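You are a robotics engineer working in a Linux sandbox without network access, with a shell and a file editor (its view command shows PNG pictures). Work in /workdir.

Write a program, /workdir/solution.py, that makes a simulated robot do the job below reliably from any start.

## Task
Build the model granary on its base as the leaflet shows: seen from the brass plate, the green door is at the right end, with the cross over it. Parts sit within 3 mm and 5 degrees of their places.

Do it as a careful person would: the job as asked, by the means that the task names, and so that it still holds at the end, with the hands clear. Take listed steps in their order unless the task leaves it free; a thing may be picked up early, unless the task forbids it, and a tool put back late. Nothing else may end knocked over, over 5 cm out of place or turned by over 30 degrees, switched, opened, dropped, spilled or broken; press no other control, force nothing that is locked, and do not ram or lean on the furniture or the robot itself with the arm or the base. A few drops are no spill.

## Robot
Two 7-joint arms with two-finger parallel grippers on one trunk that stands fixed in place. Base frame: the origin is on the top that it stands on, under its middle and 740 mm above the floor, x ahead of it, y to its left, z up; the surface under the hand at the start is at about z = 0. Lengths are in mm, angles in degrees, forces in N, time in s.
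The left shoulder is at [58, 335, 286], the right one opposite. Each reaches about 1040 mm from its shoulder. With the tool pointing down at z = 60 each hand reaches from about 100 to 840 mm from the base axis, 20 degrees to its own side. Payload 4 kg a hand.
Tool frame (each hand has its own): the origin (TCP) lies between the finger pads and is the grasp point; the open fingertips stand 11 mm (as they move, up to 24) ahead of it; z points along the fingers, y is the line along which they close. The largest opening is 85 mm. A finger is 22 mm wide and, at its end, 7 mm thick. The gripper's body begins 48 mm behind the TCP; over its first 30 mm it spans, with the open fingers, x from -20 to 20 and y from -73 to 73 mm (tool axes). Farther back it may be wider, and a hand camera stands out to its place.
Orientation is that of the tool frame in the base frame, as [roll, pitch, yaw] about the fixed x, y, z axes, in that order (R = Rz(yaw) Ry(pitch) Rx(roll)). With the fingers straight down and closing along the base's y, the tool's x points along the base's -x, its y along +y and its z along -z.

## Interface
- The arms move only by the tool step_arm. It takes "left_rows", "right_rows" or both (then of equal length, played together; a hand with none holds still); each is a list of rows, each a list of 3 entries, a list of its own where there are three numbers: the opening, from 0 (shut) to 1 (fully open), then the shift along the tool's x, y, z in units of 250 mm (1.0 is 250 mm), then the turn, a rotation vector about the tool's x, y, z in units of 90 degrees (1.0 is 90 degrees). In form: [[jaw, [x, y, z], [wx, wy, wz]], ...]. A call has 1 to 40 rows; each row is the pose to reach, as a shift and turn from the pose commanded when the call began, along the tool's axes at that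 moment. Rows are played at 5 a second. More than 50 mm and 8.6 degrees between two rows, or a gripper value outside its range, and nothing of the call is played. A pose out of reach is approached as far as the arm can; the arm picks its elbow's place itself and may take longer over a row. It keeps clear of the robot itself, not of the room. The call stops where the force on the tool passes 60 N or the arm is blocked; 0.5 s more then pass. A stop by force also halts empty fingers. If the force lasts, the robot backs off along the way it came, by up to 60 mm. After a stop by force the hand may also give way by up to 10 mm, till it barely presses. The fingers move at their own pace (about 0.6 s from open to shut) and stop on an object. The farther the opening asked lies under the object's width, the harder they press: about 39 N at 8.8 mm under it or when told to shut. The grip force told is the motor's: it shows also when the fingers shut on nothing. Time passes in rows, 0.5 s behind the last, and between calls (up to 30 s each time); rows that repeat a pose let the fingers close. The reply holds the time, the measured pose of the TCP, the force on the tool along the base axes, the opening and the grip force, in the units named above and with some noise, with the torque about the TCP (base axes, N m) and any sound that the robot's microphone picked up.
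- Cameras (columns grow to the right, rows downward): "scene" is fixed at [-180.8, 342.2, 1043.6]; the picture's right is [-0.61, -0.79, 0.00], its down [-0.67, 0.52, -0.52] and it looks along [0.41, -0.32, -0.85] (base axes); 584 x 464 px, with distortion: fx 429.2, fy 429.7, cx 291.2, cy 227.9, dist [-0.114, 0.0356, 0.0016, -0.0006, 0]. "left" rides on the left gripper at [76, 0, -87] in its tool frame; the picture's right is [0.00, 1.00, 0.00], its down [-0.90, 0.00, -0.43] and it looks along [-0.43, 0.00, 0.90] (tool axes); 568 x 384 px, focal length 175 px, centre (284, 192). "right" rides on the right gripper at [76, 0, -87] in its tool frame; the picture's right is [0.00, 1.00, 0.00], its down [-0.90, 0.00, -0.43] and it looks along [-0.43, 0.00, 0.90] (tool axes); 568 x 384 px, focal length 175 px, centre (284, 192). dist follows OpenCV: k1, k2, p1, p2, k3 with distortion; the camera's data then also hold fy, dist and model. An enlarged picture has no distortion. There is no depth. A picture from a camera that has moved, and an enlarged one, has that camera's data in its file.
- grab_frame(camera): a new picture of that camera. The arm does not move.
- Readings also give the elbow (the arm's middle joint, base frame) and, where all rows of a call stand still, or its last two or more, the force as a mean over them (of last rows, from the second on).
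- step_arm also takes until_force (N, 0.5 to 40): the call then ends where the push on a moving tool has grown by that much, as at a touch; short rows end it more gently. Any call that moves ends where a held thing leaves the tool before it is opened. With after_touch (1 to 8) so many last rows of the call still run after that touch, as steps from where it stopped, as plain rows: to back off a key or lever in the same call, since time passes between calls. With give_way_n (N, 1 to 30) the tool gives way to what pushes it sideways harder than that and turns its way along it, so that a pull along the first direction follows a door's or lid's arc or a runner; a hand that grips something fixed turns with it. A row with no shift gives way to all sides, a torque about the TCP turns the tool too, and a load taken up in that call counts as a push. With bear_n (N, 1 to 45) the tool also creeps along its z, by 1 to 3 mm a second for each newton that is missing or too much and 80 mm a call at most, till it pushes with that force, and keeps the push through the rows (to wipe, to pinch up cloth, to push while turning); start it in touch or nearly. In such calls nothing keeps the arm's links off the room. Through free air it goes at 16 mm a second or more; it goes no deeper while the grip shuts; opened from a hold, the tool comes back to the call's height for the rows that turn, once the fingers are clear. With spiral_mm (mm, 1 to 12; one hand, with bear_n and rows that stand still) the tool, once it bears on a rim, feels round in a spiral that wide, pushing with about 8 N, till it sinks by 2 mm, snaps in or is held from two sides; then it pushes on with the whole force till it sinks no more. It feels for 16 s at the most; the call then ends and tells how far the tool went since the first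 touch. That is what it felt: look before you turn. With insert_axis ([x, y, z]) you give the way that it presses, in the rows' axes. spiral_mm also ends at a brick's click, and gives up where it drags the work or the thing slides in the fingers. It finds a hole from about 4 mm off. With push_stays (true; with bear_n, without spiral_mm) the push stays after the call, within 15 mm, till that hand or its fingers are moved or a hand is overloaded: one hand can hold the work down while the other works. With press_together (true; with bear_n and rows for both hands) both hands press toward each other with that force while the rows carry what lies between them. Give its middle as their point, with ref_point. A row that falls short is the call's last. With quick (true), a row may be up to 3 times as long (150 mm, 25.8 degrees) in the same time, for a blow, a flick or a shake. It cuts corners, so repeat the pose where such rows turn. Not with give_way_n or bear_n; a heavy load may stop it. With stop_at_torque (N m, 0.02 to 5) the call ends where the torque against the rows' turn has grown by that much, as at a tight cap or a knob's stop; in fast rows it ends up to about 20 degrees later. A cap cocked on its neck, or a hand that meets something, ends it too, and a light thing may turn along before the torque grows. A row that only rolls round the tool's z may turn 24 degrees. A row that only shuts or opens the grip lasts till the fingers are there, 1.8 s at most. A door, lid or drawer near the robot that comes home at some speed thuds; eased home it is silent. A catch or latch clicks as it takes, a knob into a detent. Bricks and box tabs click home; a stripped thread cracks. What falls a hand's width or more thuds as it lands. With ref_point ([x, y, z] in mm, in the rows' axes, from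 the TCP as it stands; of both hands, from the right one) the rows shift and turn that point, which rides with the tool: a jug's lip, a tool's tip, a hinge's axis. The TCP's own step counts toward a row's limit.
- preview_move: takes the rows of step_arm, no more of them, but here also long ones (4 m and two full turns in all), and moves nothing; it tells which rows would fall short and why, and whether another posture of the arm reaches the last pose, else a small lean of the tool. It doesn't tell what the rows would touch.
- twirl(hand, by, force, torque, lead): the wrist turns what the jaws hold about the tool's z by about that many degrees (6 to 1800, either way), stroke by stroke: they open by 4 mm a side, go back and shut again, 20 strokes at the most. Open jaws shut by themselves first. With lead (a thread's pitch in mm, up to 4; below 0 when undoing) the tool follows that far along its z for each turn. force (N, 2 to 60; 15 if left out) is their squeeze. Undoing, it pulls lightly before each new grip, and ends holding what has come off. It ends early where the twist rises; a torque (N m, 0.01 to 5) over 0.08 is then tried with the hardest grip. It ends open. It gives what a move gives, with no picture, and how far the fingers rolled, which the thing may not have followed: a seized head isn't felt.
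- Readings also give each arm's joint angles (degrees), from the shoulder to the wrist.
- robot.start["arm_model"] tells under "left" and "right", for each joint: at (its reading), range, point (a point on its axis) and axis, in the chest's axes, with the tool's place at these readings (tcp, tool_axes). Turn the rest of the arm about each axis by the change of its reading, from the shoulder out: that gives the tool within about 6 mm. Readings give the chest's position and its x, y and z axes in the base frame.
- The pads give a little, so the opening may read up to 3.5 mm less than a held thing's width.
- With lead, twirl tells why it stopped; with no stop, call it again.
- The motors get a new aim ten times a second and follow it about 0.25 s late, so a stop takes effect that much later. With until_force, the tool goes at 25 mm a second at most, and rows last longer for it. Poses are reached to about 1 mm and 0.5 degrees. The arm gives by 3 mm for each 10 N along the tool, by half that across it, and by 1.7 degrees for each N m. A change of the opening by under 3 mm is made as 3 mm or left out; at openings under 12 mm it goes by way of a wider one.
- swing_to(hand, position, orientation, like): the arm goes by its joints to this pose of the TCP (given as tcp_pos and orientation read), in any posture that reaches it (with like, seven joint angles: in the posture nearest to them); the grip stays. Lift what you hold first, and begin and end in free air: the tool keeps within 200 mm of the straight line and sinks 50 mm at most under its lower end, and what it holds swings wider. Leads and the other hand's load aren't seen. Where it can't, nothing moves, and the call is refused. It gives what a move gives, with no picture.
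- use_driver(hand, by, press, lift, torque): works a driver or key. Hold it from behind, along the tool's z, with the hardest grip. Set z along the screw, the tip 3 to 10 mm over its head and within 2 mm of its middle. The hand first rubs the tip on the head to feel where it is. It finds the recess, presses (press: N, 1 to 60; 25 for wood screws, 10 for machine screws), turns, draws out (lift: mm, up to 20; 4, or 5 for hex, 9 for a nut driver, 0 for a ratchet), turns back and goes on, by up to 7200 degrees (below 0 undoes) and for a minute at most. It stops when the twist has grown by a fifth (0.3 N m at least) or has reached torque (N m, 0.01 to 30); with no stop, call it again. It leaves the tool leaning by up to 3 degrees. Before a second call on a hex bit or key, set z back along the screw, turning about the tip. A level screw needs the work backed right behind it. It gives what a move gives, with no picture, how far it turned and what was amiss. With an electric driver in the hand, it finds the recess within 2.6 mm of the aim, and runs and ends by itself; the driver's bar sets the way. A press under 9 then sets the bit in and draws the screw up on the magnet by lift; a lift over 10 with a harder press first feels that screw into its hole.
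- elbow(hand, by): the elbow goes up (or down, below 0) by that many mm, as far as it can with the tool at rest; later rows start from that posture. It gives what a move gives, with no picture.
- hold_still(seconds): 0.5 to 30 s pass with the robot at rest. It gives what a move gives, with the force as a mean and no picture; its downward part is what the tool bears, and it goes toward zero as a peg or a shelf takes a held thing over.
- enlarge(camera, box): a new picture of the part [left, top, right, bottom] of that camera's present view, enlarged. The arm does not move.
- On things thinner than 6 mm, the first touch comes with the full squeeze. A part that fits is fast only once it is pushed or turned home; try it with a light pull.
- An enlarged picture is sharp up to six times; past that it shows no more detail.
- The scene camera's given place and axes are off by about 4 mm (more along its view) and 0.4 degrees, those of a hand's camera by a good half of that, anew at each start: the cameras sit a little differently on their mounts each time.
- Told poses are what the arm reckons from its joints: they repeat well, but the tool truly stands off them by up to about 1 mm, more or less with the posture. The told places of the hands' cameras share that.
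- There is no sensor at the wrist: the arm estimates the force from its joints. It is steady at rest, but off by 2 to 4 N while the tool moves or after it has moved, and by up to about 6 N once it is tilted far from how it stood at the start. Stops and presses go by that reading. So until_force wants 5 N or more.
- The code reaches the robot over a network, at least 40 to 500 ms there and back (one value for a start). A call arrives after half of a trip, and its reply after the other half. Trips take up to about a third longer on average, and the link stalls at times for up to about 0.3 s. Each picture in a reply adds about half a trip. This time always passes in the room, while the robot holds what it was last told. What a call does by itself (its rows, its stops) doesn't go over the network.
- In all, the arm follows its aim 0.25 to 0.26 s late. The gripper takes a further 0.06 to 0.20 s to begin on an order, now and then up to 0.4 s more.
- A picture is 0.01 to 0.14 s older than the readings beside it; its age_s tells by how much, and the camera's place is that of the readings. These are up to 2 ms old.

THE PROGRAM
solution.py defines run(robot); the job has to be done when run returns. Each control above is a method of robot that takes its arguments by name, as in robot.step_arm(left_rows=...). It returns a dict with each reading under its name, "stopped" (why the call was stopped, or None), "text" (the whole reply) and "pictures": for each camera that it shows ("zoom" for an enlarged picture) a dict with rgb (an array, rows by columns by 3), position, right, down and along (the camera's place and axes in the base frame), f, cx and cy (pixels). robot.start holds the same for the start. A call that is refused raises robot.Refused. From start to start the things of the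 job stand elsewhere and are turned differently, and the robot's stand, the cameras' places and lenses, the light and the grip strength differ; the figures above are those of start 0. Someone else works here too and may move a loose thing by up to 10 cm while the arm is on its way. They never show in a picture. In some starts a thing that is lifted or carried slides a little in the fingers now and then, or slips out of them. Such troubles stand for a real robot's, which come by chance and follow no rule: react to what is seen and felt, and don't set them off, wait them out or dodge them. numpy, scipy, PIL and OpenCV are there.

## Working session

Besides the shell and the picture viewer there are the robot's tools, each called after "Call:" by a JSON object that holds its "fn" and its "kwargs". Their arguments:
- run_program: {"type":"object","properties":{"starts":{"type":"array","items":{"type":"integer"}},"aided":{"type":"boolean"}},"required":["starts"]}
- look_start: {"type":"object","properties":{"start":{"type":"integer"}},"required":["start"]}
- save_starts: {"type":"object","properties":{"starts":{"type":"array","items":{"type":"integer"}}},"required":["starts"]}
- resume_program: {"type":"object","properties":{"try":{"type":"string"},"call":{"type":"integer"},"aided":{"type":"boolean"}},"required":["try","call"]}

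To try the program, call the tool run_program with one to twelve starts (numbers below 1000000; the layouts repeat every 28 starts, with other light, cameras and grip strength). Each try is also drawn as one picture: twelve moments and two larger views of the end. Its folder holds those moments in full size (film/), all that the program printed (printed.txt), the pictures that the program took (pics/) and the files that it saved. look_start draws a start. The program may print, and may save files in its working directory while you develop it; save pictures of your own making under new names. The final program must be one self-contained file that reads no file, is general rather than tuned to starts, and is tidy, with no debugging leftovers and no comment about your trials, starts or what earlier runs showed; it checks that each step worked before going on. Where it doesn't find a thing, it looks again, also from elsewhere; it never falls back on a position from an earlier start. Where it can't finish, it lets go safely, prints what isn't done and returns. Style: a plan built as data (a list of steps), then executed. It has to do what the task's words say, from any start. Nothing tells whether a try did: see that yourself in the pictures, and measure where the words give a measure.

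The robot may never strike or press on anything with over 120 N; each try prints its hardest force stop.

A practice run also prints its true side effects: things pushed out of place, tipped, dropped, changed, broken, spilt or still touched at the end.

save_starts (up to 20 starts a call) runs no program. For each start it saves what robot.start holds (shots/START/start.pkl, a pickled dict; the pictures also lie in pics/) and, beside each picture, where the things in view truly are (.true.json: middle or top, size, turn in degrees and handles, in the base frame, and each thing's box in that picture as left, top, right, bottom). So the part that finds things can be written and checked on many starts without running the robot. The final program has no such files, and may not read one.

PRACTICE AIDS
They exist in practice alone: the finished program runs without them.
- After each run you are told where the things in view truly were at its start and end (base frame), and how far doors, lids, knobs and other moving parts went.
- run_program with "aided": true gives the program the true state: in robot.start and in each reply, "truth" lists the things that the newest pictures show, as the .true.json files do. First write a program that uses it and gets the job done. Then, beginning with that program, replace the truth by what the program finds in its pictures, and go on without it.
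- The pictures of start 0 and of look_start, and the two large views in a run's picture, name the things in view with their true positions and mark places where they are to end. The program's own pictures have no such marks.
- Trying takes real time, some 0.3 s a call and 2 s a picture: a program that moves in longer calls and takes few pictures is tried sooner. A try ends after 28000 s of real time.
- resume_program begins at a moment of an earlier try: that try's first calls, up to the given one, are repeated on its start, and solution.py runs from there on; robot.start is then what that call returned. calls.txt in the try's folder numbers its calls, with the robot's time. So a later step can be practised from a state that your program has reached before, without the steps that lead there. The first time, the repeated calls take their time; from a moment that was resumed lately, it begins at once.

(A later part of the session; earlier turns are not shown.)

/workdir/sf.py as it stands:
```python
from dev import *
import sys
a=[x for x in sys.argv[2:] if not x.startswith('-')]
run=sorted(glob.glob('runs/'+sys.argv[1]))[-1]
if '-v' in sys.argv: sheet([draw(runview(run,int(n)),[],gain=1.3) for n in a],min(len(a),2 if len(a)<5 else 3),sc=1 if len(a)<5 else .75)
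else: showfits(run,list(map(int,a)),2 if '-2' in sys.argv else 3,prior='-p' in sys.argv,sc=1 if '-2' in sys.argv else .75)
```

Call:
{"fn": "run_program", "kwargs": {"starts": [6,12,17,19,21,25,7,10,13,23,18,20], "aided": true}}

```text
start 6: the program ran to its end; ended at 1154 s after 845 calls; force stops 0; side effects: none; picture: runs/019_start6/film.png
truly, at the start (base frame, mm): granary base middle [283.0, 110.0, 11.0], turned 111.0 degrees; granary pillar middle [478.0, 170.0, 39.0], turned -163.0 degrees; pillar capstone middle [203.0, 371.0, 6.0], turned 61.0 degrees; granary pillar middle [266.0, 402.0, 39.0], turned 86.0 degrees; pillar capstone middle [384.0, 693.0, 6.0], turned 139.0 degrees; granary pillar middle [526.0, 541.0, 39.0], turned 145.0 degrees; pillar capstone middle [446.0, 342.0, 6.0], turned 118.0 degrees; granary pillar middle [391.0, 502.0, 39.0], turned -155.0 degrees; pillar capstone middle [255.0, 474.0, 6.0], turned 61.0 degrees; granary pillar middle [243.0, 603.0, 39.0], turned 141.0 degrees; pillar capstone middle [473.0, 471.0, 6.0], turned -169.0 degrees; granary pillar middle [439.0, 42.0, 39.0], turned -5.0 degrees; pillar capstone middle [640.0, 542.0, 6.0], turned -144.0 degrees; granary floor middle [195.0, -193.0, 19.0], turned -108.0 degrees; door gable middle [368.0, -179.0, 59.0], turned 76.0 degrees; plain gable middle [355.0, -233.0, 59.0], turned -104.0 degrees
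truly, at the end (base frame, mm): granary base middle [283.0, 110.0, 11.0], turned 111.0 degrees; granary pillar middle [283.0, 27.0, 50.0], turned -69.0 degrees; pillar capstone middle [283.0, 26.0, 73.0], turned 21.0 degrees; granary pillar middle [310.0, 120.0, 50.0], turned 20.0 degrees; pillar capstone middle [229.0, 172.0, 73.0], turned -125.0 degrees; granary pillar middle [228.0, 172.0, 50.0], turned 111.0 degrees; pillar capstone middle [338.0, 46.0, 73.0], turned 93.0 degrees; granary pillar middle [256.0, 99.0, 50.0], turned 111.0 degrees; pillar capstone middle [309.0, 120.0, 73.0], turned -9.0 degrees; granary pillar middle [282.0, 193.0, 50.0], turned -69.0 degrees; pillar capstone middle [256.0, 99.0, 73.0], turned -12.0 degrees; granary pillar middle [338.0, 47.0, 50.0], turned -159.0 degrees; pillar capstone middle [282.0, 193.0, 73.0], turned 12.0 degrees; granary floor middle [283.0, 111.0, 97.0], turned 111.0 degrees; door gable middle [246.0, 208.0, 133.0], turned 111.0 degrees; plain gable middle [320.0, 14.0, 133.0], turned -69.0 degrees
built 20 t 1154 840:The granary is built.

start 12: the program ran to its end; ended at 876 s after 759 calls; force stops 0; side effects: none; picture: runs/019_start12/film.png
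truly, at the start (base frame, mm): granary base middle [323.0, 216.0, 11.0], turned -95.0 degrees; granary pillar middle [215.0, 682.0, 39.0], turned 17.0 degrees; pillar capstone middle [449.0, 643.0, 6.0], turned 12.0 degrees; granary pillar middle [160.0, 220.0, 39.0], turned -46.0 degrees; pillar capstone middle [177.0, 618.0, 6.0], turned 30.0 degrees; granary pillar middle [192.0, 520.0, 39.0], turned -130.0 degrees; pillar capstone middle [355.0, 607.0, 6.0], turned 18.0 degrees; granary pillar middle [452.0, 538.0, 39.0], turned 5.0 degrees; pillar capstone middle [359.0, 692.0, 6.0], turned -86.0 degrees; granary pillar middle [235.0, 356.0, 39.0], turned 167.0 degrees; pillar capstone middle [452.0, 329.0, 6.0], turned 52.0 degrees; granary pillar middle [292.0, 579.0, 39.0], turned -30.0 degrees; pillar capstone middle [484.0, 765.0, 6.0], turned -7.0 degrees; granary floor middle [201.0, 19.0, 19.0], turned 177.0 degrees; door gable middle [376.0, -90.0, 59.0], turned 79.0 degrees; plain gable middle [365.0, -145.0, 59.0], turned -101.0 degrees
truly, at the end (base frame, mm): granary base middle [323.0, 216.0, 11.0], turned -95.0 degrees; granary pillar middle [346.0, 136.0, 50.0], turned -95.0 degrees; pillar capstone middle [354.0, 214.0, 73.0], turned 128.0 degrees; granary pillar middle [358.0, 291.0, 50.0], turned -4.0 degrees; pillar capstone middle [294.0, 219.0, 73.0], turned 57.0 degrees; granary pillar middle [294.0, 219.0, 50.0], turned 176.0 degrees; pillar capstone middle [358.0, 291.0, 73.0], turned 119.0 degrees; granary pillar middle [353.0, 214.0, 50.0], turned -4.0 degrees; pillar capstone middle [287.0, 142.0, 73.0], turned -60.0 degrees; granary pillar middle [301.0, 296.0, 50.0], turned 176.0 degrees; pillar capstone middle [302.0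, 296.0, 73.0], turned 47.0 degrees; granary pillar middle [288.0, 141.0, 50.0], turned -95.0 degrees; pillar capstone middle [346.0, 136.0, 73.0], turned -59.0 degrees; granary floor middle [324.0, 215.0, 97.0], turned 85.0 degrees; door gable middle [315.0, 112.0, 133.0], turned -95.0 degrees; plain gable middle [333.0, 319.0, 133.0], turned 85.0 degrees
built 20 t 876 755:The granary is built.

start 17: the program ran to its end; ended at 905 s after 778 calls; force stops 0; side effects: none; picture: runs/019_start17/film.png
truly, at the start (base frame, mm): granary base middle [361.0, -216.0, 11.0], turned -84.0 degrees; granary pillar middle [491.0, -96.0, 39.0], turned 124.0 degrees; pillar capstone middle [529.0, 282.0, 6.0], turned 16.0 degrees; granary pillar middle [98.0, -48.0, 39.0], turned -21.0 degrees; pillar capstone middle [107.0, 245.0, 6.0], turned -139.0 degrees; granary pillar middle [503.0, -173.0, 39.0], turned 2.0 degrees; pillar capstone middle [364.0, 104.0, 6.0], turned -120.0 degrees; granary pillar middle [421.0, -28.0, 39.0], turned -150.0 degrees; pillar capstone middle [340.0, 173.0, 6.0], turned -157.0 degrees; granary pillar middle [154.0, 101.0, 39.0], turned -145.0 degrees; pillar capstone middle [234.0, 173.0, 6.0], turned -175.0 degrees; granary pillar middle [215.0, -212.0, 39.0], turned -160.0 degrees; pillar capstone middle [220.0, 260.0, 6.0], turned 125.0 degrees; granary floor middle [213.0, -518.0, 19.0], turned -74.0 degrees; door gable middle [483.0, -472.0, 59.0], turned 99.0 degrees; plain gable middle [491.0, -528.0, 59.0], turned -81.0 degrees
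truly, at the end (base frame, mm): granary base middle [361.0, -216.0, 11.0], turned -84.0 degrees; granary pillar middle [390.0, -212.0, 50.0], turned 6.0 degrees; pillar capstone middle [399.0, -291.0, 73.0], turned -21.0 degrees; granary pillar middle [341.0, -296.0, 50.0], turned 7.0 degrees; granary pillar middle [333.0, -219.0, 50.0], turned 7.0 degrees; pillar capstone middle [325.0, -142.0, 73.0], turned 20.0 degrees; granary pillar middle [382.0, -135.0, 50.0], turned -174.0 degrees; pillar capstone middle [382.0, -134.0, 73.0], turned -22.0 degrees; granary pillar middle [399.0, -290.0, 50.0], turned 96.0 degrees; pillar capstone middle [332.0, -218.0, 73.0], turned 42.0 degrees; granary pillar middle [324.0, -142.0, 50.0], turned -174.0 degrees; pillar capstone middle [390.0, -212.0, 73.0], turned 42.0 degrees; granary floor middle [362.0, -216.0, 97.0], turned 96.0 degrees; door gable middle [373.0, -320.0, 133.0], turned -84.0 degrees; plain gable middle [350.0, -113.0, 133.0], turned 96.0 degrees; roof cross middle [373.0, -321.0, 227.0], turned -83.0 degrees
built 20 t 905 472:capstone 6: capstone does not go in | 773:The granary is built.

start 19: the program ran to its end; ended at 1017 s after 781 calls; force stops 0; side effects: none; picture: runs/019_start19/film.png
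truly, at the start (base frame, mm): granary base middle [350.0, -137.0, 11.0], turned -176.0 degrees; granary pillar middle [243.0, 285.0, 39.0], turned 179.0 degrees; pillar capstone middle [384.0, 252.0, 6.0], turned -101.0 degrees; granary pillar middle [354.0, 57.0, 39.0], turned 66.0 degrees; pillar capstone middle [329.0, 400.0, 6.0], turned -118.0 degrees; granary pillar middle [115.0, 171.0, 39.0], turned -90.0 degrees; pillar capstone middle [390.0, 172.0, 6.0], turned -19.0 degrees; granary pillar middle [443.0, 313.0, 39.0], turned -11.0 degrees; pillar capstone middle [65.0, 244.0, 6.0], turned -166.0 degrees; granary pillar middle [392.0, 0.0, 39.0], turned -89.0 degrees; pillar capstone middle [472.0, 383.0, 6.0], turned -147.0 degrees; granary pillar middle [141.0, 217.0, 39.0], turned -26.0 degrees; pillar capstone middle [560.0, 344.0, 6.0], turned -83.0 degrees; granary floor middle [135.0, -522.0, 19.0], turned -93.0 degrees; door gable middle [413.0, -416.0, 59.0], turned 86.0 degrees; plain gable middle [409.0, -472.0, 59.0], turned -94.0 degrees
truly, at the end (base frame, mm): granary base middle [350.0, -137.0, 11.0], turned -176.0 degrees; granary pillar middle [269.0, -114.0, 50.0], turned -175.0 degrees; pillar capstone middle [429.0, -160.0, 73.0], turned -6.0 degrees; granary pillar middle [429.0, -160.0, 50.0], turned 94.0 degrees; pillar capstone middle [269.0, -113.0, 73.0], turned -69.0 degrees; pillar capstone middle [425.0, -102.0, 73.0], turned 16.0 degrees; granary pillar middle [274.0, -172.0, 50.0], turned -176.0 degrees; granary pillar middle [425.0, -103.0, 50.0], turned -86.0 degrees; pillar capstone middle [274.0, -172.0, 73.0], turned -158.0 degrees; granary pillar middle [351.0, -166.0, 50.0], turned 4.0 degrees; pillar capstone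 middle [351.0, -166.0, 73.0], turned -125.0 degrees; granary floor middle [350.0, -137.0, 97.0], turned 4.0 degrees; door gable middle [246.0, -144.0, 133.0], turned -176.0 degrees; plain gable middle [454.0, -131.0, 133.0], turned 4.0 degrees; roof cross middle [246.0, -145.0, 227.0], turned -176.0 degrees; roof pinnacle middle [454.0, -131.0, 224.0], turned 4.0 degrees
built 20 t 1016 777:The granary is built.

start 21: the program ran to its end; ended at 970 s after 813 calls; force stops 0; side effects: none; picture: runs/019_start21/film.png
truly, at the start (base frame, mm): granary base middle [183.0, 64.0, 11.0], turned -79.0 degrees; granary pillar middle [151.0, 289.0, 39.0], turned -69.0 degrees; pillar capstone middle [175.0, 380.0, 6.0], turned -174.0 degrees; granary pillar middle [235.0, 436.0, 39.0], turned 78.0 degrees; pillar capstone middle [138.0, 549.0, 6.0], turned -118.0 degrees; granary pillar middle [381.0, 382.0, 39.0], turned -176.0 degrees; pillar capstone middle [530.0, 495.0, 6.0], turned 167.0 degrees; granary pillar middle [446.0, 86.0, 39.0], turned 129.0 degrees; pillar capstone middle [323.0, 502.0, 6.0], turned -100.0 degrees; granary pillar middle [296.0, 417.0, 39.0], turned -44.0 degrees; pillar capstone middle [392.0, 460.0, 6.0], turned -128.0 degrees; granary pillar middle [473.0, 157.0, 39.0], turned 118.0 degrees; pillar capstone middle [387.0, 204.0, 6.0], turned -86.0 degrees; granary floor middle [176.0, -162.0, 19.0], turned 175.0 degrees; door gable middle [384.0, -229.0, 59.0], turned 89.0 degrees; plain gable middle [384.0, -285.0, 59.0], turned -91.0 degrees
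truly, at the end (base frame, mm): granary base middle [183.0, 64.0, 11.0], turned -79.0 degrees; granary pillar middle [139.0, 135.0, 50.0], turned 12.0 degrees; pillar capstone middle [140.0, 135.0, 73.0], turned 93.0 degrees; granary pillar middle [228.0, -6.0, 50.0], turned 102.0 degrees; granary pillar middle [212.0, 70.0, 50.0], turned 101.0 degrees; pillar capstone middle [228.0, -6.0, 73.0], turned 117.0 degrees; granary pillar middle [197.0, 146.0, 50.0], turned -168.0 degrees; pillar capstone middle [212.0, 71.0, 73.0], turned -75.0 degrees; granary pillar middle [171.0, -19.0, 50.0], turned -169.0 degrees; pillar capstone middle [156.0, 59.0, 73.0], turned -176.0 degrees; granary pillar middle [156.0, 59.0, 50.0], turned -169.0 degrees; pillar capstone middle [197.0, 146.0, 73.0], turned -59.0 degrees; granary floor middle [184.0, 63.0, 97.0], turned -78.0 degrees; door gable middle [205.0, -39.0, 133.0], turned -79.0 degrees; plain gable middle [163.0, 165.0, 133.0], turned 101.0 degrees; roof cross middle [326.0, -139.0, 30.0], turned -16.0 degrees
built 16 t 970 659:back wall: wall does not go in | 673:back wall: wall does not go in | 675:back wall: wall slipped out of fingers | 807:back wall: wall is nowhere to be seen | 807:back wall: no wall can be brought to its place | 807:back wall: no wall can be brought to its place | 807:Stopped: back wall is not in place.  Not done: back wall, ce

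start 25: the program ran to its end; ended at 251 s after 186 calls; force stops 0; side effects: hg pillar5 is still touched; picture: runs/019_start25/film.png
truly, at the start (base frame, mm): granary base middle [362.0, 219.0, 11.0], turned 165.0 degrees; granary pillar middle [396.0, 601.0, 39.0], turned 3.0 degrees; pillar capstone middle [277.0, 572.0, 6.0], turned 86.0 degrees; granary pillar middle [200.0, 397.0, 39.0], turned 68.0 degrees; pillar capstone middle [511.0, 750.0, 6.0], turned 86.0 degrees; granary pillar middle [508.0, 597.0, 39.0], turned -164.0 degrees; pillar capstone middle [249.0, 742.0, 6.0], turned 147.0 degrees; granary pillar middle [410.0, 317.0, 39.0], turned 158.0 degrees; pillar capstone middle [486.0, 493.0, 6.0], turned 18.0 degrees; granary pillar middle [322.0, 352.0, 39.0], turned 79.0 degrees; pillar capstone middle [599.0, 601.0, 6.0], turned 58.0 degrees; granary pillar middle [343.0, 587.0, 39.0], turned -129.0 degrees; pillar capstone middle [745.0, 531.0, 6.0], turned 80.0 degrees; granary floor middle [173.0, -110.0, 19.0], turned -128.0 degrees; door gable middle [370.0, -62.0, 59.0], turned 71.0 degrees; plain gable middle [352.0, -115.0, 59.0], turned -109.0 degrees
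truly, at the end (base frame, mm): granary base middle [362.0, 219.0, 11.0], turned 165.0 degrees; granary pillar middle [396.0, 601.0, 39.0], turned 3.0 degrees; pillar capstone middle [277.0, 572.0, 6.0], turned 86.0 degrees; granary pillar middle [200.0, 397.0, 39.0], turned 68.0 degrees; pillar capstone middle [511.0, 750.0, 6.0], turned 86.0 degrees; granary pillar middle [508.0, 597.0, 39.0], turned -164.0 degrees; pillar capstone middle [249.0, 742.0, 6.0], turned 147.0 degrees; granary pillar middle [445.0, 226.0, 51.0], turned 165.0 degrees; pillar capstone middle [486.0, 493.0, 6.0], turned 18.0 degrees; granary pillar middle [158.0, 602.0, 316.0], turned -110.0 degrees; pillar capstone middle [599.0, 601.0, 6.0], turned 58.0 degrees; granary pillar middle [343.0, 587.0, 39.0], turned -129.0 degrees; pillar capstone middle [745.0, 531.0, 6.0], turned 80.0 degrees; granary floor middle [173.0, -110.0, 19.0], turned -128.0 degrees; door gable middle [370.0, -62.0, 59.0], turned 71.0 degrees; plain gable middle [352.0, -115.0, 59.0], turned -109.0 degrees
built 1 t 251 142:pillar 2: pillar does not go in | 150:pillar 2: pillar does not sit in fingers as it should | 157:pillar 2: pillar does not sit in fingers as it should | 164:pillar 2: pillar does not sit in fingers as it should | 171:pillar 2: pillar does not sit in fingers as it should | 178:pillar 2: pillar does not sit in fingers as it should | 178:Stopped: pillar 2 is not in place.  Not done: pillar 2, pill

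start 7: the program ran to its end; ended at 1258 s after 947 calls; force stops 0; side effects: none; picture: runs/019_start7/film.png
truly, at the start (base frame, mm): granary base middle [154.0, 173.0, 11.0], turned 169.0 degrees; granary pillar middle [286.0, 315.0, 39.0], turned 4.0 degrees; pillar capstone middle [228.0, 668.0, 6.0], turned 34.0 degrees; granary pillar middle [362.0, 536.0, 39.0], turned 170.0 degrees; pillar capstone middle [504.0, 673.0, 6.0], turned 78.0 degrees; granary pillar middle [346.0, 259.0, 39.0], turned -50.0 degrees; pillar capstone middle [368.0, 423.0, 6.0], turned 105.0 degrees; granary pillar middle [85.0, 511.0, 39.0], turned -160.0 degrees; pillar capstone middle [402.0, 783.0, 6.0], turned 43.0 degrees; granary pillar middle [383.0, 320.0, 39.0], turned -156.0 degrees; pillar capstone middle [145.0, 418.0, 6.0], turned 134.0 degrees; granary pillar middle [373.0, 481.0, 39.0], turned 127.0 degrees; pillar capstone middle [350.0, 690.0, 6.0], turned -78.0 degrees; granary floor middle [276.0, -56.0, 19.0], turned -88.0 degrees; door gable middle [410.0, -75.0, 59.0], turned 78.0 degrees; plain gable middle [399.0, -130.0, 59.0], turned -102.0 degrees
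truly, at the end (base frame, mm): granary base middle [154.0, 173.0, 11.0], turned 169.0 degrees; granary pillar middle [225.0, 128.0, 50.0], turned -101.0 degrees; pillar capstone middle [160.0, 201.0, 73.0], turned -81.0 degrees; granary pillar middle [72.0, 160.0, 50.0], turned 169.0 degrees; pillar capstone middle [83.0, 217.0, 73.0], turned -70.0 degrees; granary pillar middle [236.0, 185.0, 50.0], turned -11.0 degrees; pillar capstone middle [225.0, 128.0, 73.0], turned -116.0 degrees; granary pillar middle [148.0, 144.0, 50.0], turned -11.0 degrees; pillar capstone middle [73.0, 160.0, 73.0], turned -96.0 degrees; granary pillar middle [160.0, 201.0, 50.0], turned 170.0 degrees; granary pillar middle [84.0, 217.0, 50.0], turned 78.0 degrees; pillar capstone middle [149.0, 144.0, 73.0], turned 166.0 degrees; granary floor middle [155.0, 172.0, 97.0], turned 169.0 degrees; door gable middle [54.0, 193.0, 133.0], turned 169.0 degrees; plain gable middle [258.0, 151.0, 133.0], turned -11.0 degrees; roof cross middle [55.0, 193.0, 227.0], turned -12.0 degrees
built 18 t 1258 647:front wall: wall sits askew | 825:cross: cross is not where it was | 941:cross: cross is nowhere to be seen | 941:cross: no cross can be brought to its place | 941:cross: no cross can be brought to its place | 941:cross: no cross can be brought to its place | 941:cross: no cross can be brought to its place | 941:Stopped: cross is not in place.  Not done: cross, pinnacle,

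start 10: the program ran to its end; ended at 964 s after 834 calls; force stops 0; side effects: none; picture: runs/019_start10/film.png
truly, at the start (base frame, mm): granary base middle [366.0, -205.0, 11.0], turned -80.0 degrees; granary pillar middle [448.0, 71.0, 39.0], turned -83.0 degrees; pillar capstone middle [164.0, 229.0, 6.0], turned -114.0 degrees; granary pillar middle [342.0, -65.0, 29.0], turned 100.0 degrees; pillar capstone middle [153.0, -12.0, 6.0], turned 105.0 degrees; granary pillar middle [376.0, 75.0, 39.0], turned -152.0 degrees; pillar capstone middle [187.0, -120.0, 6.0], turned -150.0 degrees; granary pillar middle [525.0, -166.0, 39.0], turned -52.0 degrees; pillar capstone middle [382.0, 203.0, 6.0], turned -179.0 degrees; granary pillar middle [229.0, -262.0, 39.0], turned 116.0 degrees; pillar capstone middle [275.0, 264.0, 6.0], turned -149.0 degrees; granary pillar middle [247.0, 141.0, 39.0], turned -137.0 degrees; pillar capstone middle [501.0, -6.0, 6.0], turned 169.0 degrees; granary floor middle [380.0, -511.0, 19.0], turned -80.0 degrees; door gable middle [520.0, -464.0, 59.0], turned 97.0 degrees; plain gable middle [527.0, -520.0, 59.0], turned -83.0 degrees
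truly, at the end (base frame, mm): granary base middle [366.0, -205.0, 11.0], turned -80.0 degrees; granary pillar middle [352.0, -287.0, 50.0], turned -79.0 degrees; granary pillar middle [323.0, -134.0, 50.0], turned -80.0 degrees; pillar capstone middle [337.0, -211.0, 73.0], turned 112.0 degrees; granary pillar middle [395.0, -200.0, 50.0], turned 100.0 degrees; pillar capstone middle [324.0, -134.0, 73.0], turned -176.0 degrees; granary pillar middle [381.0, -124.0, 50.0], turned -170.0 degrees; pillar capstone middle [396.0, -200.0, 73.0], turned 116.0 degrees; granary pillar middle [337.0, -211.0, 50.0], turned 99.0 degrees; pillar capstone middle [408.0, -277.0, 73.0], turned 161.0 degrees; granary pillar middle [409.0, -277.0, 50.0], turned 100.0 degrees; pillar capstone middle [382.0, -123.0, 73.0], turned -150.0 degrees; granary floor middle [366.0, -205.0, 97.0], turned -80.0 degrees; door gable middle [384.0, -308.0, 133.0], turned -80.0 degrees; plain gable middle [347.0, -103.0, 133.0], turned 100.0 degrees; roof cross middle [384.0, -308.0, 227.0], turned -79.0 degrees
built 20 t 964 830:The granary is built.

start 13: the program ran to its end; ended at 767 s after 437 calls; force stops 0; side effects: none; picture: runs/019_start13/film.png
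truly, at the start (base frame, mm): granary base middle [327.0, -119.0, 11.0], turned -75.0 degrees; granary pillar middle [311.0, 315.0, 39.0], turned 130.0 degrees; pillar capstone middle [175.0, 343.0, 6.0], turned -98.0 degrees; granary pillar middle [334.0, 161.0, 12.0], turned -93.0 degrees; pillar capstone middle [28.0, 137.0, 6.0], turned -114.0 degrees; granary pillar middle [73.0, 70.0, 39.0], turned -154.0 degrees; pillar capstone middle [177.0, 261.0, 6.0], turned -83.0 degrees; granary pillar middle [454.0, -126.0, 39.0], turned 164.0 degrees; pillar capstone middle [33.0, 217.0, 6.0], turned 132.0 degrees; granary pillar middle [188.0, -191.0, 39.0], turned 115.0 degrees; pillar capstone middle [274.0, 376.0, 6.0], turned -104.0 degrees; granary pillar middle [135.0, -84.0, 39.0], turned -46.0 degrees; pillar capstone middle [366.0, 441.0, 6.0], turned -85.0 degrees; granary floor middle [213.0, -439.0, 19.0], turned 18.0 degrees; door gable middle [457.0, -328.0, 59.0], turned 89.0 degrees; plain gable middle [456.0, -384.0, 59.0], turned -91.0 degrees
truly, at the end (base frame, mm): granary base middle [327.0, -119.0, 11.0], turned -75.0 degrees; granary pillar middle [320.0, -202.0, 51.0], turned -164.0 degrees; pillar capstone middle [175.0, 343.0, 6.0], turned -98.0 degrees; granary pillar middle [335.0, -36.0, 51.0], turned -166.0 degrees; pillar capstone middle [28.0, 137.0, 6.0], turned -114.0 degrees; pillar capstone middle [177.0, 261.0, 6.0], turned -83.0 degrees; granary pillar middle [326.0, -68.0, 32.0], turned 103.0 degrees; pillar capstone middle [33.0, 217.0, 6.0], turned 132.0 degrees; granary pillar middle [299.0, -127.0, 51.0], turned 106.0 degrees; pillar capstone middle [274.0, 376.0, 6.0], turned -104.0 degrees; granary pillar middle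 [279.0, -51.0, 51.0], turned 15.0 degrees; pillar capstone middle [366.0, 441.0, 6.0], turned -85.0 degrees; granary floor middle [213.0, -439.0, 19.0], turned 18.0 degrees; door gable middle [457.0, -328.0, 59.0], turned 89.0 degrees; plain gable middle [456.0, -384.0, 59.0], turned -91.0 degrees; roof cross middle [492.0, -65.0, 30.0], turned 144.0 degrees
built 5 t 767 lar slipped out of fingers | 272:pillar 2: pillar is nowhere to be seen | 376:pillar 4: pillar does not go in | 433:pillar 6: no pillar can be brought to its place | 433:pillar 6: no pillar can be brought to its place | 433:pillar 6: no pillar can be brought to its place | 433:pillar 6: no pillar can be brought to its place | 433:pillar 6: no pillar can be brought to its place | 433:pillar 6: no pillar can be brought to its place | 433:Stopped: pillar 6 is not in place.  Not done: pillar 6, caps

start 23: the program ran to its end; ended at 903 s after 773 calls; force stops 0; side effects: none; picture: runs/019_start23/film.png
truly, at the start (base frame, mm): granary base middle [346.0, -220.0, 11.0], turned -82.0 degrees; granary pillar middle [160.0, 87.0, 10.0], turned 5.0 degrees; pillar capstone middle [372.0, 39.0, 6.0], turned 69.0 degrees; granary pillar middle [153.0, 195.0, 39.0], turned 113.0 degrees; pillar capstone middle [229.0, 229.0, 6.0], turned 64.0 degrees; granary pillar middle [458.0, -239.0, 39.0], turned -5.0 degrees; pillar capstone middle [195.0, 329.0, 6.0], turned -46.0 degrees; granary pillar middle [369.0, 139.0, 39.0], turned -5.0 degrees; pillar capstone middle [403.0, 337.0, 6.0], turned -67.0 degrees; granary pillar middle [181.0, -278.0, 39.0], turned -47.0 degrees; pillar capstone middle [324.0, 233.0, 6.0], turned -86.0 degrees; granary pillar middle [567.0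, 255.0, 39.0], turned -52.0 degrees; pillar capstone middle [80.0, -84.0, 6.0], turned -83.0 degrees; granary floor middle [122.0, -518.0, 19.0], turned -159.0 degrees; door gable middle [456.0, -513.0, 59.0], turned 83.0 degrees; plain gable middle [449.0, -568.0, 59.0], turned -97.0 degrees
truly, at the end (base frame, mm): granary base middle [346.0, -220.0, 11.0], turned -82.0 degrees; granary pillar middle [318.0, -224.0, 50.0], turned -173.0 degrees; pillar capstone middle [307.0, -146.0, 73.0], turned -87.0 degrees; granary pillar middle [329.0, -301.0, 50.0], turned -83.0 degrees; granary pillar middle [308.0, -146.0, 50.0], turned 8.0 degrees; granary pillar middle [376.0, -216.0, 50.0], turned -172.0 degrees; pillar capstone middle [329.0, -301.0, 73.0], turned -13.0 degrees; pillar capstone middle [317.0, -224.0, 73.0], turned -4.0 degrees; granary pillar middle [386.0, -293.0, 50.0], turned 8.0 degrees; granary floor middle [347.0, -219.0, 97.0], turned -82.0 degrees; door gable middle [361.0, -322.0, 133.0], turned -82.0 degrees; plain gable middle [333.0, -116.0, 133.0], turned 98.0 degrees; roof cross middle [361.0, -321.0, 227.0], turned -82.0 degrees; roof pinnacle middle [210.0, -366.0, 27.0], turned 70.0 degrees; slatted wall middle [310.0, -225.0, 124.0], turned -82.0 degrees; granary roof middle [347.0, -218.0, 178.0], turned -82.0 degrees
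built 19 t 903 159:pillar 3: pillar does not sit in fingers as it should | 770:pinnacle: no pinnacle can be brought to its place | 770:pinnacle: no pinnacle can be brought to its place | 770:pinnacle: no pinnacle can be brought to its place | 770:pinnacle: no pinnacle can be brought to its place | 770:pinnacle: no pinnacle can be brought to its place | 770:pinnacle: no pinnacle can be brought to its place | 770:Stopped: pinnacle is not in place.  Not done: pinnacle, cent

start 18: the program ran to its end; ended at 1028 s after 868 calls; force stops 0; side effects: none; picture: runs/019_start18/film.png
truly, at the start (base frame, mm): granary base middle [390.0, -276.0, 11.0], turned -169.0 degrees; granary pillar middle [248.0, 122.0, 39.0], turned -47.0 degrees; pillar capstone middle [74.0, 187.0, 6.0], turned 58.0 degrees; granary pillar middle [314.0, -147.0, 39.0], turned -105.0 degrees; pillar capstone middle [105.0, -225.0, 6.0], turned -103.0 degrees; granary pillar middle [369.0, -125.0, 39.0], turned 154.0 degrees; pillar capstone middle [287.0, 305.0, 6.0], turned -128.0 degrees; granary pillar middle [169.0, 134.0, 39.0], turned -128.0 degrees; pillar capstone middle [166.0, 20.0, 6.0], turned 178.0 degrees; granary pillar middle [400.0, -41.0, 39.0], turned 125.0 degrees; pillar capstone middle [245.0, 211.0, 6.0], turned -27.0 degrees; granary pillar middle [92.0, -1.0, 39.0], turned 4.0 degrees; pillar capstone middle [572.0, 200.0, 6.0], turned -30.0 degrees; granary floor middle [147.0, -599.0, 19.0], turned 112.0 degrees; door gable middle [437.0, -538.0, 59.0], turned 87.0 degrees; plain gable middle [434.0, -594.0, 59.0], turned -93.0 degrees
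truly, at the end (base frame, mm): granary base middle [390.0, -276.0, 11.0], turned -169.0 degrees; granary pillar middle [308.0, -263.0, 50.0], turned -79.0 degrees; pillar capstone middle [308.0, -263.0, 73.0], turned -89.0 degrees; granary pillar middle [473.0, -291.0, 50.0], turned -169.0 degrees; granary pillar middle [462.0, -233.0, 50.0], turned 101.0 degrees; pillar capstone middle [319.0, -320.0, 73.0], turned -72.0 degrees; granary pillar middle [319.0, -321.0, 50.0], turned 11.0 degrees; granary pillar middle [385.0, -249.0, 50.0], turned -79.0 degrees; granary pillar middle [396.0, -306.0, 50.0], turned -80.0 degrees; pillar capstone middle [397.0, -305.0, 73.0], turned -155.0 degrees; granary floor middle [390.0, -278.0, 97.0], turned -169.0 degrees; door gable middle [288.0, -298.0, 133.0], turned -169.0 degrees; plain gable middle [492.0, -259.0, 133.0], turned 11.0 degrees; roof cross middle [288.0, -298.0, 227.0], turned 11.0 degrees; roof pinnacle middle [492.0, -258.0, 224.0], turned 10.0 degrees; slatted wall middle [382.0, -242.0, 124.0], turned 11.0 degrees
built 20 t 1028 267:pillar 6: pillar slipped out of fingers | 515:capstone 6: right arm finds no way to [288. 304.  56.] | 865:The granary is built.

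start 20: the program ran to its end; ended at 1321 s after 972 calls; force stops 0; side effects: none; picture: runs/019_start20/film.png
truly, at the start (base frame, mm): granary base middle [272.0, -241.0, 11.0], turned -98.0 degrees; granary pillar middle [121.0, -91.0, 39.0], turned -70.0 degrees; pillar capstone middle [322.0, 174.0, 6.0], turned 137.0 degrees; granary pillar middle [463.0, -181.0, 39.0], turned 84.0 degrees; pillar capstone middle [329.0, 284.0, 6.0], turned -166.0 degrees; granary pillar middle [188.0, 179.0, 39.0], turned 118.0 degrees; pillar capstone middle [327.0, -54.0, 6.0], turned 64.0 degrees; granary pillar middle [380.0, 159.0, 39.0], turned -63.0 degrees; pillar capstone middle [359.0, 14.0, 6.0], turned -5.0 degrees; granary pillar middle [132.0, 246.0, 39.0], turned 82.0 degrees; pillar capstone middle [357.0, 84.0, 6.0], turned -47.0 degrees; granary pillar middle [398.0, -225.0, 39.0], turned -175.0 degrees; pillar capstone middle [408.0, 252.0, 6.0], turned -96.0 degrees; granary floor middle [8.0, -519.0, 19.0], turned 91.0 degrees; door gable middle [296.0, -555.0, 59.0], turned 64.0 degrees; plain gable middle [271.0, -605.0, 59.0], turned -116.0 degrees
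truly, at the end (base frame, mm): granary base middle [272.0, -241.0, 11.0], turned -98.0 degrees; pillar capstone middle [301.0, -246.0, 73.0], turned 86.0 degrees; granary pillar middle [244.0, -237.0, 50.0], turned -8.0 degrees; pillar capstone middle [290.0, -323.0, 73.0], turned 125.0 degrees; granary pillar middle [232.0, -315.0, 50.0], turned -9.0 degrees; pillar capstone middle [254.0, -161.0, 73.0], turned 84.0 degrees; granary pillar middle [302.0, -246.0, 50.0], turned 172.0 degrees; pillar capstone middle [313.0, -169.0, 73.0], turned -74.0 degrees; granary pillar middle [291.0, -323.0, 50.0], turned 81.0 degrees; pillar capstone middle [244.0, -237.0, 73.0], turned -86.0 degrees; granary pillar middle [313.0, -169.0, 50.0], turned 82.0 degrees; pillar capstone middle [232.0, -315.0, 73.0], turned -14.0 degrees; granary floor middle [272.0, -242.0, 97.0], turned -98.0 degrees; door gable middle [258.0, -345.0, 133.0], turned -98.0 degrees; roof cross middle [258.0, -346.0, 227.0], turned -98.0 degrees; roof pinnacle middle [146.0, -250.0, 27.0], turned -168.0 degrees
built 19 t 1321 ne slipped out of fingers | 652:floor: floor slipped out of fingers | 940:pinnacle: left arm finds no way to [ 143. -247.  103.] | 946:pinnacle: left arm finds no way to [ 143. -247.  103.] | 950:pinnacle: left arm finds no way to [ 143. -247.  103.] | 956:pinnacle: left arm finds no way to [ 143. -247.  103.] | 960:pinnacle: left arm finds no way to [ 143. -247.  103.] | 966:pinnacle: left arm finds no way to [ 143. -247.  103.] | 966:Stopped: pinnacle is not in place.  Not done: pinnacle, cent
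```

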